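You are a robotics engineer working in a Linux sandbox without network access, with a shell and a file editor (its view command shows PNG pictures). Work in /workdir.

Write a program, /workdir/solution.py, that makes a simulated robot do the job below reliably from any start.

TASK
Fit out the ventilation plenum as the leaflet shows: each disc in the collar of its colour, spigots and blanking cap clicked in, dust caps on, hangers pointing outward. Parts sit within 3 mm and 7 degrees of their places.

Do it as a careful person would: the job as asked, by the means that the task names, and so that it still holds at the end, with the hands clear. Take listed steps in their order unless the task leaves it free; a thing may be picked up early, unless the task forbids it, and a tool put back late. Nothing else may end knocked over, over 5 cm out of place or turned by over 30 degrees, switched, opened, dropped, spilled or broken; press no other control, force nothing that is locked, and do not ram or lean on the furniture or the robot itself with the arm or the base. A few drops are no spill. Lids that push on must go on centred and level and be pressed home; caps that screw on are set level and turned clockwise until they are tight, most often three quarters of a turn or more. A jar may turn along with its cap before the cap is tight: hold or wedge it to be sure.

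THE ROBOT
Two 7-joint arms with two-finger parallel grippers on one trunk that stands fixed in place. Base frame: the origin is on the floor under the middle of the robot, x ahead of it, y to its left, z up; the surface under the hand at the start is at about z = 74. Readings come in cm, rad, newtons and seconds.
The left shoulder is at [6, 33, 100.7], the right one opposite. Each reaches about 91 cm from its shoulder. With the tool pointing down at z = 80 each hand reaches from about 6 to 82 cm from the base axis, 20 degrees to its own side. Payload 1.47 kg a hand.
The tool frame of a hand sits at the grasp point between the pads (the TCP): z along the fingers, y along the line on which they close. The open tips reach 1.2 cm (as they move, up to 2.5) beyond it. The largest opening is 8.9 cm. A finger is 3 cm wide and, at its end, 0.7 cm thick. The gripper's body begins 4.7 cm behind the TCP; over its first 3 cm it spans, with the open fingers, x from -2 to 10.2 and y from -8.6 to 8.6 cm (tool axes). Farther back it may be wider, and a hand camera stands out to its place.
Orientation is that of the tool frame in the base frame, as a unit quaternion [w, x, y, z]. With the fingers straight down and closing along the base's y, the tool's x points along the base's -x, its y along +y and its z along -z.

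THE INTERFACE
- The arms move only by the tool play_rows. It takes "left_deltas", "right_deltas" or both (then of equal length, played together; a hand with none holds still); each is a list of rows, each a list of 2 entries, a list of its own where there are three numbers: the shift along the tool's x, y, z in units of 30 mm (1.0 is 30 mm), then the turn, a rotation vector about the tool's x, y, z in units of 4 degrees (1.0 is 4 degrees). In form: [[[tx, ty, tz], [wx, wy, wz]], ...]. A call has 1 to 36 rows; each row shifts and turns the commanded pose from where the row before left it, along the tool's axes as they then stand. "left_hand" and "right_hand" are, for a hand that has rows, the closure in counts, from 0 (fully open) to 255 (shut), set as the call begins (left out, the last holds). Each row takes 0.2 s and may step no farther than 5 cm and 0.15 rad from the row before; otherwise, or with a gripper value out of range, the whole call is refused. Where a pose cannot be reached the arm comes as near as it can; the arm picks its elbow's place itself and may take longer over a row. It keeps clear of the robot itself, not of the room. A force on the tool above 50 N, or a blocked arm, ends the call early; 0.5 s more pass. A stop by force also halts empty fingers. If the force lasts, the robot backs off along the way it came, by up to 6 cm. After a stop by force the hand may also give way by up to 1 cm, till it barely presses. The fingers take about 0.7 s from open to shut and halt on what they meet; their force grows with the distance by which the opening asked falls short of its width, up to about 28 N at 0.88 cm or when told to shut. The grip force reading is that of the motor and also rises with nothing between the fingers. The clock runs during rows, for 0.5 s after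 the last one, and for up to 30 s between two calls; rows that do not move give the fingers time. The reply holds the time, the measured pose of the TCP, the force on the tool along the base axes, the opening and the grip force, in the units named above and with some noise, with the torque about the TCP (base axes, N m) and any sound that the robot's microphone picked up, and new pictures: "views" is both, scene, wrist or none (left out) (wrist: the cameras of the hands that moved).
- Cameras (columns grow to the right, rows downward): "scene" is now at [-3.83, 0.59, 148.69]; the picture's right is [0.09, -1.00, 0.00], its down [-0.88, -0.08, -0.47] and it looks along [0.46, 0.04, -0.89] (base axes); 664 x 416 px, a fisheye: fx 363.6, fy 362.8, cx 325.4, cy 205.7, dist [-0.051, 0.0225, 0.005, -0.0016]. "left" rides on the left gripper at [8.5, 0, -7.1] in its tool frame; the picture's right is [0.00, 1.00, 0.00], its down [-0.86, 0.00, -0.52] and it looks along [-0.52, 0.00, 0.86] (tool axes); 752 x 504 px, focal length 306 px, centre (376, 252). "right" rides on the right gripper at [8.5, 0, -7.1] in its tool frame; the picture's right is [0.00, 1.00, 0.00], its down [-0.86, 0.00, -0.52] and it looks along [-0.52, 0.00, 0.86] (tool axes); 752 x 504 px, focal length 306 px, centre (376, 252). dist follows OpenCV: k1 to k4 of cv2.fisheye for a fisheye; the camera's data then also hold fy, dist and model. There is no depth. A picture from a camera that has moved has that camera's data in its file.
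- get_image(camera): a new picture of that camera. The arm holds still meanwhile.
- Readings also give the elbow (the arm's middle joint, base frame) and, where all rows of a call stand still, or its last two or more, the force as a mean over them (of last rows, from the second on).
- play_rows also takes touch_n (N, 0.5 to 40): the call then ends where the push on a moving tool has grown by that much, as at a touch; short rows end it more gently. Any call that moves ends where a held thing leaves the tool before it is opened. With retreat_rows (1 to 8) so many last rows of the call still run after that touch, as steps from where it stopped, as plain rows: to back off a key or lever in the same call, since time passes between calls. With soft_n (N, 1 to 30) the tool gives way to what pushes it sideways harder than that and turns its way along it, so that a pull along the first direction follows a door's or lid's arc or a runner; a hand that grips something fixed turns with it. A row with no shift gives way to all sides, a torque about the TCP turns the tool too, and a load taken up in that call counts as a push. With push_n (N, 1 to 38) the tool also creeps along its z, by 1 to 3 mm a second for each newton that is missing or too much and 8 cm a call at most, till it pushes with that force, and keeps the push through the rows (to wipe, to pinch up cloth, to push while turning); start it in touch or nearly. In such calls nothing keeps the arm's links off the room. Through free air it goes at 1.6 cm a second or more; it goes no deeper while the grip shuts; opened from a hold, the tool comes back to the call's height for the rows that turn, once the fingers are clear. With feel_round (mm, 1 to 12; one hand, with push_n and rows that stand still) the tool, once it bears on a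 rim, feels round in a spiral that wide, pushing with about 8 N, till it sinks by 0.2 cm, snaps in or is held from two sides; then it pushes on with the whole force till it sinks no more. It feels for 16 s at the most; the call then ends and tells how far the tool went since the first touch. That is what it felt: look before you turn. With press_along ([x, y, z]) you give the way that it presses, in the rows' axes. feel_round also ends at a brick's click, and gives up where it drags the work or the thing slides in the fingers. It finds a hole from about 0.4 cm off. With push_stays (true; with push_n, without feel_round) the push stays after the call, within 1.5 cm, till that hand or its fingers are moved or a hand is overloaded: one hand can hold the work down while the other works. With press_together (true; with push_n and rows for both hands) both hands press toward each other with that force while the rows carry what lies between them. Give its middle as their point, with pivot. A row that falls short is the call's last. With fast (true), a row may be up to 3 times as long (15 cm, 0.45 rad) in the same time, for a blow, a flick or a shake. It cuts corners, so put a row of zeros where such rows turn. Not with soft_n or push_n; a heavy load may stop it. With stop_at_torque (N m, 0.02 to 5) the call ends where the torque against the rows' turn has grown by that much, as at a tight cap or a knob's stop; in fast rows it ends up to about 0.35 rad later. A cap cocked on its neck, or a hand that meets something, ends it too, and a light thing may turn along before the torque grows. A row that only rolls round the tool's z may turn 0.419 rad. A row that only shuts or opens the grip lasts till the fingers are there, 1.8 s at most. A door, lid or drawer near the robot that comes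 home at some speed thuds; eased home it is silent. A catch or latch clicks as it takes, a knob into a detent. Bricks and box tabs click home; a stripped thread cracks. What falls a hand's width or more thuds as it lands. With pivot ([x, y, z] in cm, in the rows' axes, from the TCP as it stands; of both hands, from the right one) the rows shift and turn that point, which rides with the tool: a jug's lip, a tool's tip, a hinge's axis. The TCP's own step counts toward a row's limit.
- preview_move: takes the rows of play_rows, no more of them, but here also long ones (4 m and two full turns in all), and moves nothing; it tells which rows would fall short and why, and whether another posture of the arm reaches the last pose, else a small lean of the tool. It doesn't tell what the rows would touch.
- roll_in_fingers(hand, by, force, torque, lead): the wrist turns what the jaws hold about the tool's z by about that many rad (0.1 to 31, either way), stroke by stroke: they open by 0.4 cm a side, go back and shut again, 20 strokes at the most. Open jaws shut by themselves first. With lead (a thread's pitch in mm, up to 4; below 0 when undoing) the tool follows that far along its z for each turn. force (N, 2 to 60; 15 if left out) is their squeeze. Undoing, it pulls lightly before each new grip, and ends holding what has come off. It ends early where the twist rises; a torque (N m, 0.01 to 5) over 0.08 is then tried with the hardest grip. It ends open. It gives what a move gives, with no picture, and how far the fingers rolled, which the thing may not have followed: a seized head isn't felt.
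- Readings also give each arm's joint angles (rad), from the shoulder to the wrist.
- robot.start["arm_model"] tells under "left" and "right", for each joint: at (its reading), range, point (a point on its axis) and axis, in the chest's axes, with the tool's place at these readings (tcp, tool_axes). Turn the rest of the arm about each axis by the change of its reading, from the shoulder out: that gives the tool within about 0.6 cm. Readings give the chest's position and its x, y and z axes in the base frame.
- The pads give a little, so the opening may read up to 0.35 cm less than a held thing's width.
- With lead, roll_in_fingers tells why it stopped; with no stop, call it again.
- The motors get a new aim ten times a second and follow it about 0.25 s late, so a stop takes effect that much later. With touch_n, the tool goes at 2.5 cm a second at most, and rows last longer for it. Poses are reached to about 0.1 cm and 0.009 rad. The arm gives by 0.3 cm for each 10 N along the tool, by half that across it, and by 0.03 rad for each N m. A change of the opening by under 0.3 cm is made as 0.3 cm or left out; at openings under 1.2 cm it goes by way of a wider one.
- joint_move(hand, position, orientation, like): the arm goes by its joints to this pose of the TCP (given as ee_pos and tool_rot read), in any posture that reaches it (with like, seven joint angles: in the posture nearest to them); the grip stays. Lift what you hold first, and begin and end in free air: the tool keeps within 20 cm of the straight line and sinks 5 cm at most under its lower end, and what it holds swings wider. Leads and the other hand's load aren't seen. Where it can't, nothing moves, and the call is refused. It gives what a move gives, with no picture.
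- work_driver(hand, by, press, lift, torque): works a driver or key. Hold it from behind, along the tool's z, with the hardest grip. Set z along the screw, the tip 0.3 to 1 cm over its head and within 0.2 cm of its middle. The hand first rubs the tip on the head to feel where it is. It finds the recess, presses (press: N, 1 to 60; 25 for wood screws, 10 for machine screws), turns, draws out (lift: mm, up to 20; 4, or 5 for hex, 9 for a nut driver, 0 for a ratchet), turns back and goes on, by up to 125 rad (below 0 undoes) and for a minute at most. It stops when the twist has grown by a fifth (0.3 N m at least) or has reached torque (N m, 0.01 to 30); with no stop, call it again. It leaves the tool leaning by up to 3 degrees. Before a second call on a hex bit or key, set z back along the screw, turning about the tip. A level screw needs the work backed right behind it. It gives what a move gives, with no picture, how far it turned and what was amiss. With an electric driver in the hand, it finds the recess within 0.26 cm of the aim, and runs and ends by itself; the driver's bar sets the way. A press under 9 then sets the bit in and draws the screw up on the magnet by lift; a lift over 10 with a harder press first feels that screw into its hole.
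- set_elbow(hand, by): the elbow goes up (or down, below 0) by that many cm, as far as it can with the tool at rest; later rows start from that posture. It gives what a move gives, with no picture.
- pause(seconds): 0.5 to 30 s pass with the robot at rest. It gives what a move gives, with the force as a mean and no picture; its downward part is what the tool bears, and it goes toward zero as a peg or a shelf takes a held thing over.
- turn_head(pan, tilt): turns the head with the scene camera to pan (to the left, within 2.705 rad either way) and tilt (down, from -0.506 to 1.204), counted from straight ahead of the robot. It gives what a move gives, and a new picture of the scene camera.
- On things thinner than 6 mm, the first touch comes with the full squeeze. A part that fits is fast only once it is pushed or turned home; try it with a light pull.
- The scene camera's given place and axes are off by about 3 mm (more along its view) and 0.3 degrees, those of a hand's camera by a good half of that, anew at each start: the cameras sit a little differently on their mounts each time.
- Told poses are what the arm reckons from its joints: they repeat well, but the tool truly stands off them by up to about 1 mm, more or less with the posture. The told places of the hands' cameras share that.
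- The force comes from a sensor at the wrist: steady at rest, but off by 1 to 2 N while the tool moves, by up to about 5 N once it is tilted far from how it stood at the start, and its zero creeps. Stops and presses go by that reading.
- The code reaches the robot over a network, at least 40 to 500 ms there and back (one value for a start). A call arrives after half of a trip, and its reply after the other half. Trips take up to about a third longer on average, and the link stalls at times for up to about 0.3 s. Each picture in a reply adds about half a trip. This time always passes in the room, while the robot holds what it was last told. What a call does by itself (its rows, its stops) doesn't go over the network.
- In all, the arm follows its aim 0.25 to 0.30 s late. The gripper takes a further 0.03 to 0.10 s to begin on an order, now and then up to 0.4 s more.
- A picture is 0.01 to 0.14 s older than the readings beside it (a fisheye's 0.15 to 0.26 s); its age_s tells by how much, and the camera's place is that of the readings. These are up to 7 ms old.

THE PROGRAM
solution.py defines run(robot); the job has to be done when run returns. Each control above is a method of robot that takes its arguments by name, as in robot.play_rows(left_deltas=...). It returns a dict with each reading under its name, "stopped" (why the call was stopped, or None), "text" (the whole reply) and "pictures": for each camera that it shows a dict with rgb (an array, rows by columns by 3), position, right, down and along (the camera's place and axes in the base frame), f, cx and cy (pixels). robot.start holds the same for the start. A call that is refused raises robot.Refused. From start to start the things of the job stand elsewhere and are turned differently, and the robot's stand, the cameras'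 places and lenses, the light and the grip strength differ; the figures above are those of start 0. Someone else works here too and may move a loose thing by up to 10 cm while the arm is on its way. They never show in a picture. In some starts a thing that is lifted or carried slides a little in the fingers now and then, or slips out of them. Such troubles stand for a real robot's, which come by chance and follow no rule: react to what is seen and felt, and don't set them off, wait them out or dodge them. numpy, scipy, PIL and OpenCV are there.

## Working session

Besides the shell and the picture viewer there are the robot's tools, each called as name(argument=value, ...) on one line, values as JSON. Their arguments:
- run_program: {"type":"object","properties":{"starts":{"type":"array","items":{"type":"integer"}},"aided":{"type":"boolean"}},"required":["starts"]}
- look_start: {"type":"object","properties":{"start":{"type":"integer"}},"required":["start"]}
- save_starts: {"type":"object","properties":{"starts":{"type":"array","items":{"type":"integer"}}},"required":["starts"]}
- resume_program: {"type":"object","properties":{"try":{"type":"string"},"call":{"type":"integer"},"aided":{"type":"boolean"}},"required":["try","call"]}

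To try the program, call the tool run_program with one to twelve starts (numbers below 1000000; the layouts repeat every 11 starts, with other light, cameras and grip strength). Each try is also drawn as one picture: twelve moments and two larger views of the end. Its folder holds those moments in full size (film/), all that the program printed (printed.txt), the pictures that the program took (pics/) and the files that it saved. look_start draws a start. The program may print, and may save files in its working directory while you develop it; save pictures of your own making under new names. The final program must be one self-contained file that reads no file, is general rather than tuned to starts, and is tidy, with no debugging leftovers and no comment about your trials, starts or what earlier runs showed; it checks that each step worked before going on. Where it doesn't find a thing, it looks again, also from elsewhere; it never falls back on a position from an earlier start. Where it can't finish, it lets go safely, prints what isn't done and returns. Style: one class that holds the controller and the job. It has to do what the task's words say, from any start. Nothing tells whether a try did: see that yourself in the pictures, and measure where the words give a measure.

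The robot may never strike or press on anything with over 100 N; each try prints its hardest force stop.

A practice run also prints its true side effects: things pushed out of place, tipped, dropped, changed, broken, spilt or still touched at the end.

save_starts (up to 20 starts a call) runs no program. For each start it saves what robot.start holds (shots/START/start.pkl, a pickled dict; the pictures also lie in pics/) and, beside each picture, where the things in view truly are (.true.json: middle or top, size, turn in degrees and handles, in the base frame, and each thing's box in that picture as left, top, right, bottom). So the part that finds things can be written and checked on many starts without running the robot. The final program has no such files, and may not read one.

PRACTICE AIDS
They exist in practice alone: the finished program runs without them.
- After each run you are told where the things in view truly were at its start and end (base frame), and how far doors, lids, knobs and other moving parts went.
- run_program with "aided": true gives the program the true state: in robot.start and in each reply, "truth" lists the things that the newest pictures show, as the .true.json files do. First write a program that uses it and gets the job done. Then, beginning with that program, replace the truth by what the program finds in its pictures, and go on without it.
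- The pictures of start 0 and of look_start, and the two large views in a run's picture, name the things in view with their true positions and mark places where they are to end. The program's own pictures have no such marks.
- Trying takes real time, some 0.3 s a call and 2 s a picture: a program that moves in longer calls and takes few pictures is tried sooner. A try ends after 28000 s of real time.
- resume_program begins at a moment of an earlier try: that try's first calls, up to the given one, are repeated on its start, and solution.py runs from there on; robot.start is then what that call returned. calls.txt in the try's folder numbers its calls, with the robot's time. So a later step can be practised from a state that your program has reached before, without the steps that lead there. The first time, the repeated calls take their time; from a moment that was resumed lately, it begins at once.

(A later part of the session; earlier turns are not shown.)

```bash
cd /workdir; sed -n 1,360p src/50_job.py
```

```text
# ---------------------------------------------------------------- the job

STILL = [[0, 0, 0], [0, 0, 0]]
CLEARANCE, SWING_CLEARANCE = 2.0, 3.5  # room under the hand at rest, and on long moves, in which the arm lags
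TALLEST_PART = 5.5
PARKED = np.array([31.0, 38.0, 111.0])  # where the left hand waits; the right one waits opposite
MARGINS = ((0.3, np.inf), (0.6, 1.5), (1.2, 0.5))  # room beside the hand, and the cost of not having it


def easiest(plans):
    return min(plans, key=lambda plan: plan.cost)


def new_part(name, colour, T):
    return Record(name=name, colour=colour, kind=KINDS[name], body=KINDS[name].bodies[colour], pose=T,
                  weighed=False, views=[])


class PlenumJob:
    """The controller and the job. A move that fails raises RuntimeError; the job then looks again and goes on."""

    def __init__(self, robot):
        self.robot, self.state = robot, dict(robot.start)
        self.setbacks = (RuntimeError, ValueError, robot.Refused)
        self.arms = {hand: arm_model(robot.start, hand) for hand in SIDES}
        self.mounts = {hand: np.eye(4) for hand in SIDES}
        self.hand, self.held = "left", None
        self.plenum, self.bench, self.bench_levels = None, None, {}
        self.fixtures, self.parts, self.seats = [], [], []
        self.doubt = None  # a place that needs a new look before the job goes on
        self.click_due = False  # whether a part that clicks is still to be pressed home, or has popped out
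        self.tried = []  # tool poses that have been tried; others are preferred next time
        self.viewpoints = itertools.cycle((0, 35, -35))

    # ------------------------------------------------------------ moving

    def call(self, control, **arguments):
        reply = getattr(self.robot, control)(**arguments)
        self.state.update(reply)
        for sound in re.findall("snap|click|pop", "".join(re.findall("(?m)^heard.*", reply["text"]))):
            self.click_due = sound == "pop"
        return reply

    def reading(self, name, hand=None):
        return self.state[f"{hand or self.hand}_{name}"]

    def tool(self, hand=None):
        return from_quaternion(self.reading("ee_pos", hand), self.reading("tool_rot", hand))

    def holds(self, grip):
        return abs(self.reading("grip_width") - grip.width) < 0.4

    def play(self, rows, opening=None, **options):
        """Play rows with the working hand; gives why they were stopped, if they were."""
        if opening is not None:
            options[self.hand + "_hand"] = int(np.clip(round((FULL_OPENING - opening) / 0.035), 0, 255))
        for first in range(0, len(rows), 36):
            reply = self.call("play_rows", **{self.hand + "_deltas": rows[first:first + 36]}, **options)
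            if self.held and not self.holds(self.held.grip):
                self.held, self.doubt = None, apply(self.tool() @ self.held.in_hand, self.held.part.body.middle)
                raise RuntimeError("the part left the fingers")
            if reply["stopped"]:
                return reply["stopped"]
        return None

    def follow(self, ways, opening=None):
        """Go along some ways through free air, more slowly with a part in the hand."""
        arm, pace = self.arms[self.hand], 0.6 if self.held else 1.0
        stops = [T for way in ways for T in eased(way, pace)]
        rows = rows_along([self.tool(), *within_reach(arm, np.array(stops))]) if stops else [STILL]
        stopped = self.play(rows, opening, fast=True)
        if stopped:
            raise RuntimeError(stopped)

    def shift(self, by):
        self.follow([way_between(self.tool(), pose(by) @ self.tool())])

    def safe_levels(self, tools, opening, clearance):
        """The heights at which these poses keep the hand, and what it holds, clear of everything."""
        narrow, wide = sorted((self.reading("grip_width"), opening or self.reading("grip_width")))
        points = hand_points(math.floor(narrow), math.ceil(wide))
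        if self.held:
            points = np.vstack([points, apply(self.held.in_hand, self.held.part.body.corners)])
        floor = np.float32(BENCH_HEIGHT + (TALLEST_PART if self.fixtures else LEAFLET_TOP))
        heights = widened(height_map(self.things(), floor), clearance)
        return tools[:, 2, 3] + clearance - headroom(heights, tools, points)

    def raised(self, tools, opening=None):
        """These poses, each raised as far as it needs to be clear of everything."""
        tools = np.array(tools)
        tools[:, 2, 3] = np.maximum(tools[:, 2, 3], self.safe_levels(tools, opening, CLEARANCE))
        return tools

    def cross_over(self, goal, opening):
        """Go straight up, across over all that stands between, and straight down to the goal."""
        start, arm = self.tool(), self.arms[self.hand]
        roll = postures(arm, goal[None])[0][0, 6] - self.reading("joint angles")[6]
        way = way_between(start, goal, roll * arm.roll_sense)
        clearance = SWING_CLEARANCE if gap(start, goal) > 5 or turn_between(start, goal) > 20 else CLEARANCE
        way = arched(way, self.safe_levels(way, opening, clearance))
        way = arched(way, self.safe_levels(within_reach(arm, way), opening, clearance))
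        if opening and way[0, 2, 3] > start[2, 3] + 1:
            self.shift((way[0] - start)[:3, 3])
        self.follow([way_between(self.tool(), way[0]), way, way_between(way[-1], goal)], opening)

    def travel(self, goal, opening=None):
        """Go to the goal; if the arm falls short on the way, set out once more from there."""
        for _ in range(2):
            self.cross_over(goal, opening)
            if "out of reach" not in self.state["text"]:
                return
            if "other arm" in self.state["text"]:
                self.shift((3, 7 * SIDES[self.hand], 1))

    def lower(self, goal, force):
        """Go slowly down to the goal, ending at a touch; gives how far above it the tool ended."""
        start = self.tool()
        if gap(start, goal) > 2 or turn_between(start, goal) > 10:
            raise RuntimeError("the arm falls short")
        way = way_between(start, goal, count=2 + int(np.linalg.norm((goal - start)[:3, 3]) / 0.45))
        self.play(rows_along(way), touch_n=force)
        return self.tool()[2, 3] - goal[2, 3]

    def push(self, force, rows=(STILL,) * 6, **options):
        """Push straight down."""
        self.play(list(rows), push_n=force, press_along=(-self.tool()[2, :3]).tolist(), **options)

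    def set_opening(self, opening):
        self.play([STILL], opening)

    def park(self):
        """Take the working hand up and aside, with its elbow up again."""
        goal = pose(PARKED * (1, SIDES[self.hand], 1)) @ spin("z", 180) @ DOWN
        self.travel(goal)
        if gap(self.tool(), goal) > 8:
            raise RuntimeError("the hand does not get clear")
        if abs(self.reading("joint angles")[2]) > 0.3:
            self.call("joint_move", hand=self.hand, position=goal[:3, 3].tolist(), orientation=quaternion_of(goal),
                      like=postures(self.arms[self.hand], goal[None])[0][0].tolist())

    def use(self, hand):
        """Make a hand the working one."""
        if hand != self.hand or abs(self.reading("joint angles")[2]) > 0.7:
            self.park()
        self.hand = hand

    # ------------------------------------------------------------ looking

    def things(self):
        return self.fixtures + self.parts + [seat.part for seat in self.seats if seat.part]

    def besides(self, part):
        return [thing for thing in self.things() if thing is not part]

    def view_from(self, picture, hand):
        view = develop(picture, hand, self.tool(hand), self.reading("grip_width", hand), self.mounts[hand])
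        if hand in self.bench_levels:
            sort_colours(view, self.bench_levels[hand])
        return view

    def look(self):
        return self.view_from(self.call("get_image", camera=self.hand)["pictures"][self.hand], self.hand)

    def look_at(self, point, turn=0, distance=44):
        """Views of a point, one or none, from above and facing the shoulder, or turned so far from that."""
        arm = self.arms[self.hand]
        inward = arm.points[0] - point
        heading = pose(point) @ spin("z", math.degrees(math.atan2(inward[1], inward[0])) + turn)
        back = DOWN @ pose(-CAMERA) @ spin("y", -CAMERA_SLANT) @ pose(-distance * UP) @ spin("y", CAMERA_SLANT)
        tools = self.raised([heading @ spin("y", CAMERA_SLANT - slant) @ back
                             for slant in (16, 28, 5, 40, -5, -15, -25)], FULL_OPENING)
        reachable = tools[np.isfinite(self.reach_costs(self.hand, tools))]
        if not len(reachable):
            return []
        self.travel(reachable[0], FULL_OPENING)
        return [self.look()]

    def views_around(self, point):
        """Views of a point from three sides, other ones each time."""
        turn = next(self.viewpoints)
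        return [view for aside in (-70, 0, 70) for view in self.look_at(point, turn + aside, 36)]

    def find_workplace(self):
        """Find the plenum, set the cameras right by it, and map the bench with all that is on it."""
        views = [self.view_from(self.robot.start["pictures"][hand], hand) for hand in SIDES]
        self.hand = "right"
        self.park()
        for turn in (0, 60, -60):
            for hand, side in SIDES.items():
                self.use(hand)
                views += [view for x in (70, 50, 28) for view in self.look_at((x, 12 * side, BENCH_HEIGHT), turn)]
                self.bench_levels[hand] = bench_level([view for view in views if view.hand == hand])
            for view in views:
                sort_colours(view, self.bench_levels[view.hand])
            T = find_plenum(views)
            if T is not None:
                break
        else:
            raise RuntimeError("the plenum is not in sight")
        for hand in reversed(SIDES):
            self.use(hand)
            views += self.look_at(apply(T, (0, 0, LID)), 80 * SIDES[hand], 34)
            views += [view for x in (12, -16) for view in self.look_at(apply(T, (x, 42 * SIDES[hand], 0)))]
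        T, self.mounts = calibrate(views, T, self.mounts)
        self.plenum, self.bench = Record(body=PLENUM, pose=T), find_bench(views, T)
        leaflet = find_leaflet(views, self.bench, self.plenum)
        self.fixtures = [self.plenum] + ([] if leaflet is None else [Record(body=LEAFLET_ROOM, pose=leaflet)])
        self.fixtures += [Record(body=RACK, pose=rack) for rack, support in find_things(
            views, RACK_KIND, "wood", grown(self.bench, -3), T[2, 3], self.fixtures)[:1] if support > 0.25]
        self.list_seats(collar_colours(views, T))
        self.take_stock(views, self.bench)
        if len(self.parts) < len(self.seats):
            self.take_stock(self.views_of_bench(), self.bench)

    def list_seats(self, colours):
        def add(name, colour, place, heading):
            T = self.plenum.pose @ pose((*place, KINDS[name].seat)) @ spin("z", heading)
            self.seats.append(Record(name=name, colour=colour, pose=T, part=None))
        for side in SIDES.values():
            add("hanger", "grey", (0, 13.85 * side), 90 * side)
        for place, colour in zip(COLLARS, colours):
            stack = {"disc": colour, "spigot": "grey", "dust cap": "red"}
            for name, shade in ({"blanking cap": "black"} if colour == "black" else stack).items():
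                add(name, shade, place, 90)

    def empty_seats(self, name, colour=None):
        return [seat for seat in self.seats if not seat.part and seat.name == name and colour in (None, seat.colour)]

    def missing(self, name, colour):
        """How many parts of a sort are still needed beyond those that are known."""
        known = sum((part.name, part.colour) == (name, colour) for part in self.parts)
        return len(self.empty_seats(name, colour)) - known

    def admit(self, views, name, colour, found, least):
        """Count the best of what was found among the loose parts, as far as such parts are missing."""
        for T, support in sorted(found, key=lambda item: -item[1]):
            part = new_part(name, colour, T)
            apart = all(np.linalg.norm(middle_of(other) - middle_of(part)) > 3 for other in self.parts)
            if apart and support > least and self.missing(name, colour):
                if askew(part.kind, T) > TUMBLED:
                    part.views = clearest(views, middle_of(part), self.things(), 3)
                self.parts.append(part)

    def in_seats(self, views, name, colour):
        """Fitted poses and their support for parts that have fallen into an open seat."""
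        others = self.things()
        for seat in self.empty_seats(name):
            part = new_part(name, colour, seat.pose)
            T = best_match(views, part.body, seat.pose, seat.pose, grid([0], [0], span(90, 10)),
                           grid([0], [0], np.arange(0, part.kind.entry + 0.5, 0.2)), others)
            part.pose, support = fit(views, part.body, T, (0.3, 0.3, 0.3, 3, 3, 3), others)
            if support > SIGHTED and coloured(views, part, others) > 0.5:
                yield part.pose, support

    def take_stock(self, views, area, stale=False, fallen=None):
        """Find the missing parts in an area, the grey ones last, as they are the hardest to tell.

        Those known in its stale share are found anew. The kind that may have fallen is sought lying in any way.
        """
        self.parts = [part for part in self.parts if not lookup(area & stale, cells_of(middle_of(part)))]
        area, level = area & grown(self.bench, -1), self.plenum.pose[2, 3]
        for name in ("disc", "dust cap", "spigot", "blanking cap", "hanger"):
            for colour in (colour for colour in KINDS[name].bodies if self.missing(name, colour)):
                search = (views, KINDS[name], colour, area, level, self.things())
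                found = find_things(*search)
                if name == fallen:
                    found += [*find_fallen(*search, perched=False), *self.in_seats(views, name, colour)]
                self.admit(views, name, colour, found, SIGHTED if colour == "grey" else 0.3)
                if name == fallen and self.missing(name, colour):
                    self.admit(views, name, colour, find_fallen(*search, perched=True), CERTAIN)

    def look_around(self, name):
        """Take stock around the place in doubt, where a part of this kind may have fallen."""
        point, self.doubt = np.r_[self.doubt[:2], BENCH_HEIGHT], None
        if point[1] * SIDES[self.hand] < -15:
            self.use("left" if point[1] > 0 else "right")
        views = self.views_around(point)
        if len(views) > 1:
            self.take_stock(views, around(point, 26), around(point, 16), name)

    def views_of_bench(self):
        """Views of the whole bench, other ones each time."""
        views, turn = [], 2 * next(self.viewpoints)
        for hand in sorted(SIDES, key=lambda hand: hand != self.hand):
            self.use(hand)
            for x, y in ((-18, 14), (14, 14), (14, 42), (-18, 42)):
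                views += self.look_at(apply(self.plenum.pose, (x, y * SIDES[hand], 0)), turn * SIDES[hand], 40)
        return views

    # ------------------------------------------------------------ planning

    def reach_costs(self, hand, tools):
        """How awkward each tool pose is for a hand; infinite where it is out of reach or near the parked arm."""
        points = apply(tools, [(0, 0, 0), (5, 0, -7), (0, 0, -14), (0, 0, -28)]) * (1, -SIDES[hand], 1)
        across, offsets = points[:, 0, 1], points - PARKED
        apart = np.hypot(offsets[..., 0].clip(min=0), offsets[..., 1]).min(1)
        crossing = (across - 10).clip(min=0) / 12 + (25 - apart).clip(min=0) / 8
        return strain(self.arms[hand], tools) + np.where((across < 30) & (apart > 17), crossing, np.inf)

    def site(self, T, part=None, seat=None, things=None):
        """A pose for a part, with height maps of what stands around it; walls may stand beyond the bench."""
        ground = np.where(grown(self.bench, 4), self.plenum.pose[2, 3], 200).astype(np.float32)
        ground[:, :self.bench.any(0).argmax()] = BENCH_HEIGHT
        heights = height_map(things or self.besides(part), ground, T)
        return Record(pose=T, part=part, seat=seat, maps=[widened(heights, margin) for margin, _ in MARGINS], costs={})

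    def efforts(self, site, hand, grip):
        """The cost of each of a grip's tool poses at a site; infinite where the hand has no room or no reach."""
        tools = (site.pose @ grip.tools).reshape(-1, 4, 4)
        if id(grip) not in site.costs:
            costs, points = np.where(tools[:, 2, 2] < -0.2, 0, np.inf), hand_points(grip.width, grip.opening)
            for heights, (_, cost) in zip(site.maps, MARGINS):
                left = np.isfinite(costs)
                costs[left] += np.where(headroom(heights, tools[left], points) < 0.12, cost, 0)
            for tool in self.tried:
                costs += 3 * (np.linalg.norm(tools - tool, axis=(1, 2)) < 1.5)
            site.costs[id(grip)] = costs
        if (hand, id(grip)) not in site.costs:
            costs = site.costs[id(grip)] + np.where(forearm_room(self.arms[hand], site.maps[-1], tools) < 0, 12, 0)
            for height in (0, 8):
                left = np.isfinite(costs)
                if left.any():
                    costs[left] += self.reach_costs(hand, lifted(tools[left], height)) / 2
            site.costs[hand, id(grip)] = costs.reshape(grip.tools.shape[:2])
        return site.costs[hand, id(grip)]

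    def route(self, source, target, grips, hands=SIDES):
        """The easiest hand and grasp for taking a part from one site to another."""
        best = Record(cost=np.inf)
        for hand, grip in itertools.product(hands, grips):
            turning = np.linalg.norm((source.pose @ grip.tools - self.tool(hand))[..., :3, :3], axis=(2, 3))
            taking = self.efforts(source, hand, grip) + 0.3 * turning
            if np.isinf(taking).all():
                continue
            leaving = self.efforts(target, hand, grip)
            costs = taking.min(1) + leaving.min(1) + grip.costs + 0.4 * (hand != self.hand)
            choice = costs.argmin()
            if costs[choice] < best.cost:
                taken, left = (grip.tools[choice, each[choice].argmin()] for each in (taking, leaving))
                best = Record(cost=costs[choice], hand=hand, grip=grip, grasp=taken, source=source, target=target,
                              goal=target.pose @ left @ inverse(taken))
        return best

    def room_at(self, points, things):
        """How far each point lies from the nearest of some things and from the bench's edge."""
        free = self.bench & (height_map(things, np.float32(0)) == 0)
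        return CELL * lookup(cv2.distanceTransform(free.astype(np.uint8), cv2.DIST_L2, 3), cells_of(points))

    def free_spots(self):
        """Places with room for a part, the handiest for both hands first."""
        spots = grid(np.arange(28, 70), np.arange(-45, 46), [self.plenum.pose[2, 3]])
        room = self.room_at(spots, self.things())
        merit = 3 * room.clip(max=9) - np.hypot(spots[:, 0] - 44, spots[:, 1] / 1.5)
        spots = spots[room > 5.5][np.argsort(-merit[room > 5.5])]
        while len(spots):
            yield spots[0]
            spots = spots[np.linalg.norm(spots - spots[0], axis=1) > 6]
```

```bash
cd /workdir; sed -n 360,700p src/50_job.py
```

```text
    def detour(self, source, targets):
        """The easiest way to set a part down on the bench so that a hand can take it on to one of the targets."""
        kind, best = source.part.kind, Record(cost=np.inf)
        maps = self.site(np.eye(4), source.part).maps
        for tried, spot in enumerate(self.free_spots()):
            if tried >= (3 if best.cost < np.inf else 10):
                break
            for rest in kind.lays:
                stop = Record(pose=pose(spot) @ rest, seat=None, maps=maps, costs={})
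                onward = min(self.route(stop, target, kind.grips[:1]).cost for target in targets)
                if onward < best.cost:
                    plan = self.route(source, stop, kind.grips)
                    plan.cost += onward
                    best = easiest([best, plan])
        return best

    def righting(self, source):
        """The easiest way to take a part that has tumbled and let it go, low over the bench, more nearly upright."""
        part, best = source.part, Record(cost=np.inf)
        maps = [heights + 1.2 for heights in source.maps]
        for spot, hand, grip in itertools.product(list(self.free_spots())[:8], SIDES, part.kind.grips[1:]):
            taking, tools = self.efforts(source, hand, grip) + grip.costs[:, None], pose(spot) @ RELEASES
            if np.isinf(taking).all():
                continue
            tools[:, 2, 3] += 0.2 - headroom(maps[-1], tools, hand_points(grip.width, grip.opening))
            leaving = self.reach_costs(hand, tools) + self.reach_costs(hand, lifted(tools, 8))
            tools, leaving = tools[np.isfinite(leaving)], leaving[np.isfinite(leaving)] / 2
            for choice in np.flatnonzero(np.isfinite(taking).any(1)):
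                held = grip.tools[choice, taking[choice].argmin()]
                goals = tools @ inverse(held)
                goals[:, 2, 3] -= headroom(source.maps[0], goals, part.body.corners[::2]).clip(max=0)
                falls = apply(goals, [part.body.middle])[:, 0, 2] - spot[2]
                costs = 6 + taking[choice].min() + leaving + (askew(part.kind, goals) / 20) ** 2 + (falls / 2) ** 2
                if costs.min(initial=np.inf) < best.cost:
                    goal = goals[costs.argmin()]
                    best = Record(cost=costs.min(), hand=hand, grip=grip, grasp=held, source=source, goal=goal,
                                  target=Record(pose=goal, seat=None, maps=maps, costs={}))
        return best

    def way_out(self, source):
        """The easiest drag that takes a part to where the fingers have room for it."""
        part, best = source.part, Record(cost=np.inf)
        start = laid_flat(part.kind, part.body, part.pose, self.plenum.pose[2, 3])
        if part.name == "hanger" and np.abs(start - part.pose).max() < 3 and askew(part.kind, part.pose) < TUMBLED:
            touch, pivot, turns, room = STRADDLE, pose(apply(start, HANGER_BEND)), span(60, 20), 0
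        else:
            start = part.pose
            touch, pivot, turns, room = fingertips(part.body, start), pose(middle_of(part)), [0], 12
        drags = grid(span(14, 2), span(14, 2), turns)
        drags = drags[np.linalg.norm(drags[:, :2], axis=1) > 2.5]
        lengths = 7 + np.linalg.norm(drags / (5, 5, 40), axis=1)
        lengths += (room - self.room_at(apply(pivot, drags), self.besides(part))).clip(min=0)
        least = min((self.efforts(source, hand, touch)[:, 0] + touch.costs).min() for hand in SIDES)
        for length, (x, y, turn) in zip(np.sort(lengths), drags[lengths.argsort()]):
            if least + length + 0.5 >= best.cost:
                break
            way = way_between(pivot, pivot @ pose((x, y, 0)) @ spin("z", turn), count=13) @ inverse(pivot) @ start
            outlines = apply(way, part.body.edges[:, 0])
            overlaps = (lookup(source.maps[0], cells_of(outlines)) > outlines[..., 2] + 0.3).sum(1)
            if overlaps[-1] or overlaps.max() > overlaps[0] + 2:
                continue
            stops = [Record(pose=T, maps=source.maps, costs={}) for T in way[3::3]]
            for hand in SIDES:
                costs = self.efforts(source, hand, touch)[:, 0]
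                for stop in stops:
                    if np.isfinite(costs).any():
                        costs = np.maximum(costs, self.efforts(stop, hand, touch)[:, 0])
                costs = costs + touch.costs + length
                if costs.min() < best.cost:
                    costs += 2 * min(self.efforts(stops[-1], taker, grip).min()
                                     for taker in SIDES for grip in part.kind.grips)
                if costs.min() < best.cost:
                    best = Record(cost=costs.min(), hand=hand, grip=touch, grasp=touch.tools[costs.argmin(), 0],
                                  source=source, target=None, moves=way @ inverse(start))
        return best

    def way_round(self, source):
        """The easiest move on the bench that brings a part nearer to being fitted."""
        part = source.part
        seats = self.empty_seats(part.name, part.colour)
        plan = self.detour(source, [self.site(seat.pose, seat=seat) for seat in seats])
        tumbled = askew(part.kind, part.pose) > TUMBLED
        if plan.cost > 10 and tumbled:
            plan = easiest([plan, self.righting(source)])
        if plan.cost == np.inf or plan.cost > 8 and part.name == "hanger" and not tumbled:
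            plan = easiest([plan, self.way_out(source)])
        return plan

    def hemmed_in(self, part):
        """Whether the fingers will be short of room for a part when the plenum is built up as far as its step."""
        before = list(KINDS)[:list(KINDS).index(part.name)]
        things = self.fixtures + [other for other in self.parts if other is not part and other.name not in before]
        things += [new_part(seat.name, seat.colour, seat.pose) for seat in self.seats
                   if seat.name in before + [part.name]]
        source = self.site(part.pose, part, things=things)
        return all(self.efforts(source, hand, grip).min() > 2 for grip in part.kind.grips for hand in SIDES)

    def freeing(self, part):
        """A move on the bench that helps to get at a part: its own if there is one, else that of a neighbour."""
        def distance(other):
            return np.linalg.norm(middle_of(other) - middle_of(part))
        plans = (self.way_round(self.site(other.pose, other))
                 for other in sorted(self.parts, key=distance) if distance(other) < 13)
        return next((plan for plan in plans if plan.cost < np.inf), Record(cost=np.inf))

    def plan(self, seats):
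        """The next move: free any part that would be hard to get at later, clear the plenum, fit the easiest part."""
        for part in self.parts:
            plan = self.freeing(part) if not part.weighed and self.hemmed_in(part) else Record(cost=np.inf)
            if plan.cost < np.inf:
                return plan
            part.weighed = True
        targets = [self.site(seat.pose, seat=seat) for seat in seats]
        loose = [part for part in self.parts if part.name == seats[0].name]
        on_top = [part for part in loose if middle_of(part)[2] > BENCH_HEIGHT + LID - 1]
        sources = [self.site(part.pose, part) for part in on_top or loose]
        plans = [[self.route(source, target, source.part.kind.grips[:source.part.colour == target.seat.colour])
                  for target in targets] for source in sources]
        pairing = min(itertools.permutations(range(len(targets)), len(sources)),
                      key=lambda order: sum(min(row[i].cost, 20) for row, i in zip(plans, order)))
        best = easiest(row[i] for row, i in zip(plans, pairing))
        for source in sources:
            if best.cost > 6:
                best = easiest([best, self.way_round(source) if best.cost < np.inf else self.freeing(source.part)])
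        if best.cost == np.inf:
            self.doubt = middle_of(sources[0].part)
            raise RuntimeError("there is no way to take the part")
        return best

    # ------------------------------------------------------------ handling parts

    def locate(self, part):
        """Measure a loose part from close by; if it has tumbled, the views in which it was found count too."""
        views, others = [self.look(), *part.views], self.besides(part)
        T = best_match(views, part.body, part.pose, pose(middle_of(part)), grid([0], [0], span(30, 5)),
                       grid(span(0.6, 0.1), span(0.6, 0.1), [0]), others)
        part.pose, support = settle(views, part.kind, part.body, T, self.plenum.pose[2, 3], others)
        if support < SIGHTED or part.views and coloured(views[:1], part, others) < 0.4:
            raise RuntimeError("the part is not where it was")

    def approach(self, plan):
        """Bring the plan's hand over its part, and measure that."""
        part = plan.source.part
        self.use(plan.hand)
        self.doubt = middle_of(part)
        stand_off = lifted(part.pose @ plan.grasp @ pose(-4 * UP), 6)
        self.travel(self.raised([stand_off], plan.grip.opening)[0], plan.grip.opening)
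        self.locate(part)

    def reach_down(self, tool, beyond, force, tolerance):
        """Lower the fingers to a pose, or to a touch up to so far beyond it."""
        self.travel(lifted(tool, 5))
        if self.lower(lifted(tool, -beyond), force) - beyond > tolerance:
            raise RuntimeError("something is in the fingers' way")

    def drag(self, plan):
        """Press the fingertips on a part and slide it over the bench."""
        self.approach(plan)
        self.reach_down(plan.source.part.pose @ plan.grasp, 1, 3, 1)
        self.push(5, [STILL] * 2 + rows_along(plan.moves @ self.tool()))
        self.doubt = apply(plan.moves[-1], self.doubt)
        self.shift(8 * UP)

    def pick(self, plan):
        """Take the plan's part; gives the pose in which it is to be left."""
        part, expected = plan.source.part, middle_of(plan.source.part)
        self.approach(plan)
        renewed = self.route(self.site(part.pose, part), plan.target, [plan.grip], [plan.hand])
        if renewed.cost < np.inf:
            plan = renewed
        elif np.linalg.norm(middle_of(part) - expected) > 0.3:
            raise RuntimeError("there is no room for the fingers")
        self.reach_down(part.pose @ plan.grasp, 0, 6, 0.35)
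        self.set_opening(0)
        if not self.holds(plan.grip):
            self.set_opening(plan.grip.opening)
            raise RuntimeError("the fingers missed the part")
        in_hand = inverse(plan.grasp)
        in_hand[::2, 3] = (inverse(self.tool()) @ part.pose)[::2, 3]
        self.parts = [other for other in self.parts if other is not part]
        self.held, self.doubt = Record(part=part, grip=plan.grip, in_hand=in_hand), None
        return plan.goal

    def measure_held(self, view, caution):
        """See how the part sits in the fingers; it may have slid. One view tells little of its distance."""
        body, sight = self.held.part.body, view.tool @ pose(1.5 * UP) @ spin("y", -CAMERA_SLANT - 3)
        T = best_match([view], body, view.tool @ self.held.in_hand, sight, grid([0], span(12, 3), [0]),
                       grid(span(1.2, 0.1), [0], span(0.9, 0.3)), caution=caution)
        T, support = fit([view], body, T, (0.2, 0.01, 1 / caution ** 2, 0.1, 0.3, 0.3), frame=sight)
        if support > 0.33:
            self.held.in_hand = inverse(view.tool) @ T

    def let_go(self, T, back=0):
        """Open the fingers, draw them back so far and rise; gives the part, which is left at this pose."""
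        held, self.held = self.held, None
        held.part.pose, held.part.views, self.doubt = T, [], apply(T, held.part.body.middle)
        self.set_opening(held.grip.opening)
        clear = self.tool() @ pose(-back * UP)
        self.follow([way_between(self.tool(), clear), way_between(clear, lifted(clear, 10))])
        return held.part

    def set_down(self, goal):
        """Put the held part on the bench; the place that it came from is known to be free."""
        tool = goal @ inverse(self.held.in_hand)
        self.travel(lifted(tool, 4))
        if self.lower(lifted(tool, -1), 4) > 2 and goal is not self.held.part.pose:
            self.doubt = goal[:3, 3]
            raise RuntimeError("something lies where the part was to go")
        doubt, topples = self.doubt, askew(self.held.part.kind, goal) > 5
        self.parts.append(self.let_go(goal, 4 * topples))
        if not topples:
            self.doubt = doubt

    def line_up(self, goal, caution):
        """Hold the part over its seat and measure both; gives the tool's pose for the part to be home."""
        held = self.held
        self.travel(self.raised([lifted(goal, held.part.kind.entry + 4) @ inverse(held.in_hand)])[0])
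        view = self.look()
        self.measure_held(view, caution)
        others = self.besides(self.plenum) + [Record(body=held.part.body, pose=view.tool @ held.in_hand)]
        plenum, _ = fit([view], PLENUM, self.plenum.pose, (0.05, 0.05, 0.005, 0, 0, 0.1), others, goal,
                        (3, 3, 2, 2, 1.5))
        return plenum @ inverse(self.plenum.pose) @ goal @ inverse(held.in_hand)

    def enter(self, home):
        """Lower the part into the mouth of its seat, feeling for it if need be; gives whether it went in."""
        kind = self.held.part.kind

        def height():
            return self.tool()[2, 3] - home[2, 3]
        self.travel(lifted(home, kind.entry + 2.2))
        if self.lower(lifted(home, -0.3), 4) > 0.7:
            self.push(10)
        if height() > kind.inside:
            self.push(10, feel_round=5)
            self.lower(lifted(self.tool(), -0.3 - height()), 6)
        return height() < kind.inside

    def press_home(self):
        """Push the held part home, harder if a click stays out; without one, a light pull tells whether it is fast."""
        kind = self.held.part.kind
        self.push(CLICK_FORCE if self.click_due else kind.push)
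        if self.click_due:
            self.lower(lifted(self.tool(), -1.5), CLICK_FORCE)
        if self.click_due and kind.clicks:
            pull = way_between(self.tool(), lifted(self.tool(), 0.6), count=13)
            self.click_due = not self.play(rows_along(pull), touch_n=4)
        return not (self.click_due and kind.clicks)

    def insert(self, seat, goal):
        """Fit the held part in its seat, and check that it is there."""
        origin = self.held.part.pose
        self.click_due |= self.held.part.kind.clicks
        inside = np.linalg.norm((origin - goal)[:3, 3]) < 0.6 and tilt_of(origin) < 4
        if not (inside and self.press_home()) and not any(
                self.enter(self.line_up(goal, caution)) and self.press_home() for caution in (10, 3, 10)):
            raise RuntimeError("the part does not go home")
        part = self.let_go(goal)
        if not self.sits(part, [self.look()]) and not self.sits(part, self.views_around(middle_of(part))):
            raise RuntimeError("the part is not in its seat")
        seat.part, self.doubt = part, None

    def sits(self, part, views):
        """Whether the views show a part at its place."""
        T, support = fit(views, part.body, part.pose, (0.1, 0.1, 0.1, 0.5, 0.5, 3), self.things())
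        moved = np.linalg.norm((T - part.pose)[:3, 3])
        return support > 0.35 and moved < 0.4 and coloured(views, part, self.things()) > 0.5

    # ------------------------------------------------------------ the steps

    def carry_out(self, plan):
        try:
            if plan.target is None:
                self.drag(plan)
            elif plan.target.seat:
                self.insert(plan.target.seat, self.pick(plan))
            else:
                self.set_down(self.pick(plan))
        finally:
            self.tried.append(plan.source.pose @ plan.grasp)

    def do_step(self, name):
        """Fill all seats of a kind."""
        searches = 0
        for _ in range(40):
            seats, loose = self.empty_seats(name), sum(part.name == name for part in self.parts)
            if not seats:
                return
            try:
                if self.held:
                    self.set_down(self.held.part.pose)
                elif self.doubt is not None:
                    self.look_around(name)
                elif loose < len(seats) and searches < (1 if loose else 5):
                    searches += 1
                    self.take_stock(self.views_of_bench(), self.bench, searches > 1, name)
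                elif loose:
                    self.carry_out(self.plan(seats))
                else:
                    raise LookupError(f"a {name} is nowhere to be seen")
            except self.setbacks as setback:
                print(f"{name}: {setback}")
        raise LookupError(f"no way was found to fit a {name}")

    def withdraw(self):
        """Put back what the hand still holds, and take the hand clear."""
        try:
            if self.held:
                self.set_down(self.held.part.pose)
            self.park()
        except self.setbacks as setback:
            print(f"withdrawing: {setback}")

    def run(self):
        try:
            self.find_workplace()
            for name in KINDS:
                self.do_step(name)
            print("The plenum is fitted out.")
        except (LookupError, *self.setbacks) as reason:
            left = [f"{seat.colour} {seat.name}" for seat in self.seats if not seat.part]
            print(f"Not finished, as {reason}. Not fitted: {', '.join(left) or 'all parts'}.")
        self.withdraw()


def run(robot):
    PlenumJob(robot).run()
```

```bash
cd /workdir; cat src/10_shapes.py
```

```text
# ---------------------------------------------------------------- shapes

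def edge_samples(points, tangents, one_face, other_face):
    """Points on edges, each with its tangent and the normals of the two faces that meet there."""
    return np.stack(np.broadcast_arrays(points, tangents, one_face, other_face), 1)


def block(x, y, z, spacing=0.35):
    ends = np.sort(np.array([x, y, z], float))
    axes, edges = np.eye(3), []
    for a, b, c in ((0, 1, 2), (1, 2, 0), (2, 0, 1)):
        length = ends[a, 1] - ends[a, 0]
        count = max(1, round(length / spacing))
        run = np.outer(ends[a, 0] + (np.arange(count) + 0.5) * length / count, axes[a])
        for i, j in itertools.product((0, 1), repeat=2):
            points = run + ends[b, i] * axes[b] + ends[c, j] * axes[c]
            edges.append(edge_samples(points, axes[a], axes[b] * (2 * i - 1), axes[c] * (2 * j - 1)))
    return Record(edges=np.concatenate(edges), corners=grid(*ends), ends=ends, radii=None)


def tube(outer, inner, z, centre=(0, 0), sides=48, spacing=0.4):
    radial, middle = circle(1, sides), np.array([*centre, 0.0])
    around = np.cross(UP, radial)
    edges = [edge_samples(middle + radius * radial + height * UP, around, side * radial, end * UP)
             for radius, side in ((outer, 1), (inner, -1)) if radius for height, end in zip(z, (-1, 1))]
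    facet = around * math.tan(math.pi / sides)
    edges += [edge_samples(middle + outer * radial + height * UP, UP, radial - facet, radial + facet)
              for height in np.arange(z[0] + spacing, z[1] - spacing / 2, spacing)]
    ends = np.array([(c - outer, c + outer) for c in centre] + [z])
    corners = np.concatenate([middle + circle(outer, 24, height) for height in z])
    return Record(edges=np.concatenate(edges), corners=corners, ends=ends, radii=(outer, inner))


def marking(points, tangents):
    """A line on a surface, which shows from every side."""
    return edge_samples(points, tangents, UP, -UP)


def ring(radius, count, centre):
    return marking(circle(radius, count) + centre, np.cross(UP, circle(1, count)))


def shape(*solids, markings=()):
    corners = np.concatenate([solid.corners for solid in solids])
    middle = (corners.min(0) + corners.max(0)) / 2
    return Record(solids=solids, edges=np.concatenate([solid.edges for solid in solids] + list(markings)),
                  corners=corners, middle=middle, radius=np.linalg.norm(corners - middle, axis=1).max())


def middle_of(thing):
    return apply(thing.pose, thing.body.middle)


def hidden(body, T, points, eye, margin):
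    """Which points a shape at a pose, grown by a margin, hides from the eye."""
    points, eye = apply(inverse(T), points), apply(inverse(T), eye)
    rays = eye - points + 1e-9
    covered = np.zeros(len(points), bool)
    for solid in body.solids:
        low, high = (solid.ends[:, 0] - margin - points) / rays, (solid.ends[:, 1] + margin - points) / rays
        enter, leave = np.minimum(low, high).max(1).clip(min=0), np.maximum(low, high).min(1).clip(max=1)
        if solid.radii is None:
            covered |= enter < leave
            continue
        offset, run = points[:, :2] - solid.ends[:2].mean(1), (rays[:, :2] ** 2).sum(1)
        nearest = -(offset * rays[:, :2]).sum(1) / run
        miss = (offset ** 2).sum(1) - nearest ** 2 * run
        outer, bore = (np.sqrt((radius ** 2 - miss).clip(min=0) / run)
                       for radius in (solid.radii[0] + margin, solid.radii[1] and solid.radii[1] - margin))
        enter, leave = np.maximum(enter, nearest - outer), np.minimum(leave, nearest + outer)
        covered |= (enter < leave) & ((enter < nearest - bore) | (leave > nearest + bore))
    return covered


def resting(body, turn, centre):
    """The pose in which a shape, turned so, touches the plane z = 0 with a point of it over the origin."""
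    x, y, _ = apply(turn, centre)
    return pose((-x, -y, -apply(turn, body.corners)[:, 2].min())) @ turn


# ---------------------------------------------------------------- the hand

FULL_OPENING = 8.88
CAMERA, CAMERA_SLANT = np.array([8.5, 0.0, -7.1]), 31.1
DOWN = spin("y", 180)


def tip_reach(opening):
    """How far the fingertips stand beyond the TCP; the fingers swing on links."""
    return math.sqrt(5.5 ** 2 - (opening / 2 - 0.9) ** 2) - 2.99


@lru_cache(maxsize=32)
def fingers(narrow, wide):
    """The room that the fingers and the palm take while the opening goes from wide to narrow."""
    tip, solids = tip_reach(narrow), [block((-2.1, 2.1), (-5.1, 5.1), (-7.5, -4.7), 1.0)]
    for side in (-1, 1):
        for half, inner, outer, back, front in ((1.5, 0, 0.75, 0.9, 0), (1.6, 0, 1.3, 4.0, 0.9),
                                                (1.3, -0.6, 2.4, 5.2, 3.9), (1.0, -0.6, 3.5, 6.4, 5.0),
                                                (1.0, -0.6, 4.2, 9.5, 6.2)):
            solids.append(block((-half, half), (side * (narrow / 2 + inner), side * (wide / 2 + outer)),
                                (tip - back, tip - front), 0.75))
    return shape(*solids)


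HOUSING = shape(block((-3.6, 3.6), (-5.2, 5.2), (-15, -7), 1.2), block((-5.4, -3), (-2, 2), (-13, -7.8), 1.2),
                block((6.8, 10.3), (-1.6, 1.6), (-9, -5.4), 0.8), block((3, 7), (-0.7, 0.7), (-11.5, -8), 1.2),
                tube(6, 0, (-32, -15), sides=16, spacing=2.5))


@lru_cache(maxsize=32)
def hand_points(narrow, wide):
    bodies = (fingers(narrow, wide), HOUSING)
    return np.concatenate([body.edges[:, 0] for body in bodies] + [body.corners for body in bodies])


# ---------------------------------------------------------------- the things of the job

BENCH_HEIGHT = 74.0
LID, COLLAR_TOP = 7.5, 8.9
COLLARS = [(0.345 + 4.14 * row, 8.48 * column) for row in (1, -1) for column in (1, 0, -1)]
PLENUM = shape(block((-9.18, 9.18), (-13.45, 13.45), (0, LID), 0.5),
               *[tube(3.03, 2.64, (LID, COLLAR_TOP), centre) for centre in COLLARS],
               *[tube(2.8, 1.72, (LID - 0.1, LID), centre) for centre in COLLARS],
               *[block((-2.4, 2.4), (side * 13.4, side * 14.6), (2.65, 6.65)) for side in (-1, 1)],
               *[block((end * 9.1, end * 10.8), (side * 6.7, side * 10.7), (0, 1.2), 2)
                 for end in (-1, 1) for side in (-1, 1)])
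RACK = shape(block((-3, 3), (-7.5, 7.5), (0, 0.6)),
             *[block((-2.93, 2.93), (y - 1, y + 1), (0.6, 3.1)) for y in (-3, 4.5)])
LEAFLET, LEAFLET_LEAN, LEAFLET_TOP = shape(block((0, 0.05), (-21, 21), (0.5, 30.2), 1.0)), 30, 27
LEAFLET_ROOM = shape(*[block((height / 2 - 0.3, 17), (-21.5, 21.5), (0, height + 2.25), 50)
                       for height in np.arange(0, LEAFLET_TOP, 2.25)])

HOLE_RADII = {"orange": 0.225, "purple": 0.29, "yellow": 0.355, "blue": 0.42, "green": 0.48}
DISCS = {colour: shape(tube(2.5, 0, (0, 0.4)), tube(0.6, 0, (0.4, 2.2), sides=16, spacing=0.7),
                       markings=[ring(radius, 8, hole) for face in (0.01, 0.39) for hole in circle(1.36, 6, face)])
         for colour, radius in HOLE_RADII.items()}
DISC = DISCS["yellow"]
BLANKING_CAP = shape(tube(2.45, 2.2, (0, 1.0)), tube(3.0, 0, (1.0, 1.4)),
                     block((-1.75, 1.75), (-0.37, 0.37), (1.4, 3.2), 0.5))
SPIGOT = shape(tube(2.45, 2.3, (0, 1.0)), tube(3.05, 2.3, (1.0, 1.4)), tube(2.8, 2.56, (1.4, 5.4)),
               markings=[ring(2.8, 48, height * UP) for height in (4.0, 4.3)])
DUST_CAP = shape(tube(2.4, 2.25, (0, 1.2)), tube(2.9, 0, (1.2, 1.5)),
                 block((-1.72, 1.72), (-0.37, 0.37), (1.5, 3.3), 0.5))
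HANGER = shape(block((0, 0.2), (-2, 2), (0.05, 8.5)), block((0, 3), (-2, 2), (8.25, 8.5)),
               tube(0.82, 0, (8.5, 8.7), (1.68, 0), sides=16),
               markings=[marking(grid([0], np.linspace(-1.8, 1.8, 10), [8.5]), (0, 1, 0))])


def rests(body, tilts, period, step, centre=None, height=0.0):
    """Poses in which a shape may lie on the bench: each tilt at headings up to its period."""
    centre = body.middle if centre is None else centre
    return [lifted(resting(body, spin("z", heading) @ spin("y", tilt), centre), height)
            for tilt in tilts for heading in range(0, period, step)]


def tumbles(body, lying, rolls):
    """Poses in which a shape may end after a fall: at all tilts, that of lying over included, and some rolls."""
    return [resting(body, spin("z", heading) @ spin("y", tilt) @ spin("z", roll), body.middle)
            for tilt in {0, 180, *np.arange(lying % 12, 180, 12)} for roll in rolls
            for heading in np.linspace(0, 360, 1 + round(29 * math.sin(math.radians(tilt))), endpoint=False)]


def grasp(point, lean, bite, width):
    """The tool's pose, leaning about its closing line, with its fingertips bite cm past a point."""
    return pose(point) @ spin("y", lean) @ DOWN @ pose((0, 0, bite - tip_reach(width)))


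def grip(width, play, period, choices):
    """Ways to hold a part: for each choice of grasp and cost, a row of the tool poses that its symmetry makes alike."""
    tools = [[spin("z", heading) @ tool for heading in range(0, 360, period)] for tool, _ in choices]
    return Record(width=width, opening=round(width + play, 1), tools=np.array(tools),
                  costs=np.array([cost for _, cost in choices]))


def top_grip(width, floor, bite, period, headings=(0,)):
    """Grasps from above on a knob, rib or tube, best with the fingertips just clear of the plate under it."""
    choices = []
    for lean, heading, spare in itertools.product(range(-30, 31, 10), headings, (0.25, 0.9)):
        height = floor + spare + 1.5 * abs(math.sin(math.radians(lean))) + bite * math.cos(math.radians(lean))
        choices.append((spin("z", heading) @ grasp((0, 0, height), lean, bite, width),
                        (lean / 18) ** 2 + 4 * (spare - 0.25)))
    return grip(width, 1.3, period, choices)


def rim_grip(width, height, period):
    """Grasps from all sides across a round part's rim."""
    return grip(width, 1.4, period, [(spin("z", heading) @ grasp((0, 0, height), lean, bite, width), 2.2 - bite)
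                                     for heading in range(0, period, 15) for lean in range(0, 360, 10)
                                     for bite in (0.5, 1.2)])


def cross_grip(width, middles, closing, bite):
    """Grasps from all sides with the closing line along the part's x or z."""
    turn = spin("z", 90) if closing == "x" else spin("x", 90)
    return grip(width, 1.8, 360, [(pose(middle) @ turn @ grasp((0, 0, 0), lean, bite, width) @ spin("z", flip), 3.0)
                                  for middle in middles for lean in range(0, 360, 15) for flip in (0, 180)])


def hanger_grip(points, leans, bites):
    """Grasps across a hanger's width; the camera is best placed where it sees the back of the plate."""
    return grip(4.0, 1.4, 360, [(grasp(point, -lean, bite, 4.0) @ spin("z", flip),
                                 ((lean - 32) / 30) ** 2 + flip / 120 + (max(bites) - bite))
                                for point in points for lean in leans for bite in bites for flip in (0, 180)])


def straddle(opening):
    """Ways to set one fingertip on a lying hanger's plate and one on its flange, so as to drag it."""
    choices = []
    for slope, lean, aside in itertools.product((12, 19, 27, 35), (-16, -8, 0, 8, 16), (-0.8, 0, 0.8)):
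        on_flange = pose((opening * math.sin(math.radians(slope)), aside, 8.7)) @ spin("y", slope - 90)
        tips = on_flange @ pose((-opening / 2, 0, 1.5 * abs(math.sin(math.radians(lean))))) @ spin("x", lean) @ DOWN
        choices += [(tips @ spin("z", flip) @ pose(-tip_reach(opening) * UP),
                     ((slope - 23) / 12) ** 2 + (lean / 10) ** 2 + abs(aside)) for flip in (90, -90)]
    return grip(opening, 0, 360, choices)


def fingertips(body, T):
    """Ways to set the shut fingertips on top of a part at a pose, so as to drag it."""
    middle = apply(T, body.middle)
    probes = middle + grid(span(0.7, 0.7), span(0.7, 0.7), np.arange(0, 4, 0.2))
    top = probes[hidden(body, T, probes, middle + 999 * UP, 0), 2].max(initial=middle[2])
    spot = inverse(T) @ pose((*middle[:2], top))
    return grip(0, 0, 360, [(spot @ spin("z", heading) @ grasp((0, 0, 0), lean, 0, 0), 3 + (lean / 20) ** 2)
                            for heading in range(0, 360, 20) for lean in range(-40, 41, 10)])


# How each kind of thing is found:
#   bodies: its shape in each colour; probe: the height at which that colour shows;
#   rests: how it may lie, the usual way first; spread: how far from its colour these are centred;
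#   tumbles: how it may lie after a fall.
# How it is fitted:
#   grips: the first is for fitting it, the others only for moving it about; lays: how it is put down;
#   seat: its height on the plenum; entry: how deep it goes in; inside: how far above its seat it is past the rim;
#   push: the force that takes it home; clicks: whether that is heard.
CLICK_FORCE = 36
HANGER_BEND = (0.6, 0, 7.6)
STRADDLE = straddle(4.0)
RELEASES = np.array([spin("z", heading) @ spin("y", lean) @ spin("x", slope) @ DOWN
                     for heading, lean, slope in grid(np.arange(0, 360, 20), span(70, 7), span(54, 27))
                     if math.hypot(lean, slope) < 71])
RACK_KIND = Record(bodies={"wood": RACK}, probe=1.0, spread=-1, rests=rests(RACK, [0], 360, 6))
KINDS = {
    "hanger": Record(
        bodies={"grey": HANGER}, probe=2.0, spread=0.9,
        rests=rests(HANGER, [71.3, 82, 93], 360, 8, HANGER_BEND) + rests(HANGER, [65], 360, 8, HANGER_BEND, 0.3),
        tumbles=tumbles(HANGER, 90, [0, 90, 180, 270]),
        grips=[hanger_grip([HANGER_BEND], range(12, 53, 5), (0.6, 0.9, 1.2)),
               hanger_grip([HANGER_BEND, *grid([0.3, 2.2], [0], [8.4]), *grid([0.1], [0], [6, 4.5, 3])],
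                           range(-180, 180, 15), (0.5, 0.9)),
               cross_grip(0.2, [(0.1, 0, 5.2)], "x", 0.3)],
        lays=rests(HANGER, [71.3], 360, 30), seat=2.95, entry=3.7, inside=3.2, push=5, clicks=False),
    "disc": Record(
        bodies=DISCS, probe=0.4, spread=-1, rests=rests(DISC, [0], 60, 10), tumbles=tumbles(DISC, 136.5, [0, 20, 40]),
        grips=[top_grip(1.2, 0.4, 0.7, 60, range(0, 60, 15)), rim_grip(5.0, 0.2, 60)],
        lays=rests(DISC, [0], 1, 1), seat=LID, entry=1.4, inside=0.9, push=6, clicks=False),
    "blanking cap": Record(
        bodies={"black": BLANKING_CAP}, probe=1.4, spread=-1, rests=rests(BLANKING_CAP, [0], 180, 10),
        tumbles=tumbles(BLANKING_CAP, 146, [0, 45, 90, 135]),
        grips=[top_grip(0.8, 1.4, 0.7, 180), rim_grip(6.0, 1.2, 180)],
        lays=rests(BLANKING_CAP, [0], 180, 30), seat=LID + 0.4, entry=1.0, inside=0.5, push=CLICK_FORCE, clicks=True),
    "spigot": Record(
        bodies={"grey": SPIGOT}, probe=2.5, spread=-1, rests=rests(SPIGOT, [0], 1, 1), tumbles=tumbles(SPIGOT, 94, [0]),
        grips=[top_grip(5.6, 1.4, 1.6, 15), rim_grip(5.6, 3.4, 15), cross_grip(5.4, [(0, 0, 2.7)], "z", 0.3)],
        lays=rests(SPIGOT, [0], 1, 1), seat=LID + 0.4, entry=1.0, inside=0.5, push=CLICK_FORCE, clicks=True),
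    "dust cap": Record(
        bodies={"red": DUST_CAP}, probe=1.5, spread=-1, rests=rests(DUST_CAP, [0], 180, 10),
        tumbles=tumbles(DUST_CAP, 144, [0, 45, 90, 135]),
        grips=[top_grip(0.8, 1.5, 0.7, 180), rim_grip(5.8, 1.35, 180)],
        lays=rests(DUST_CAP, [0], 180, 30), seat=LID + 4.6, entry=1.2, inside=1.0, push=22, clicks=False),
}
```

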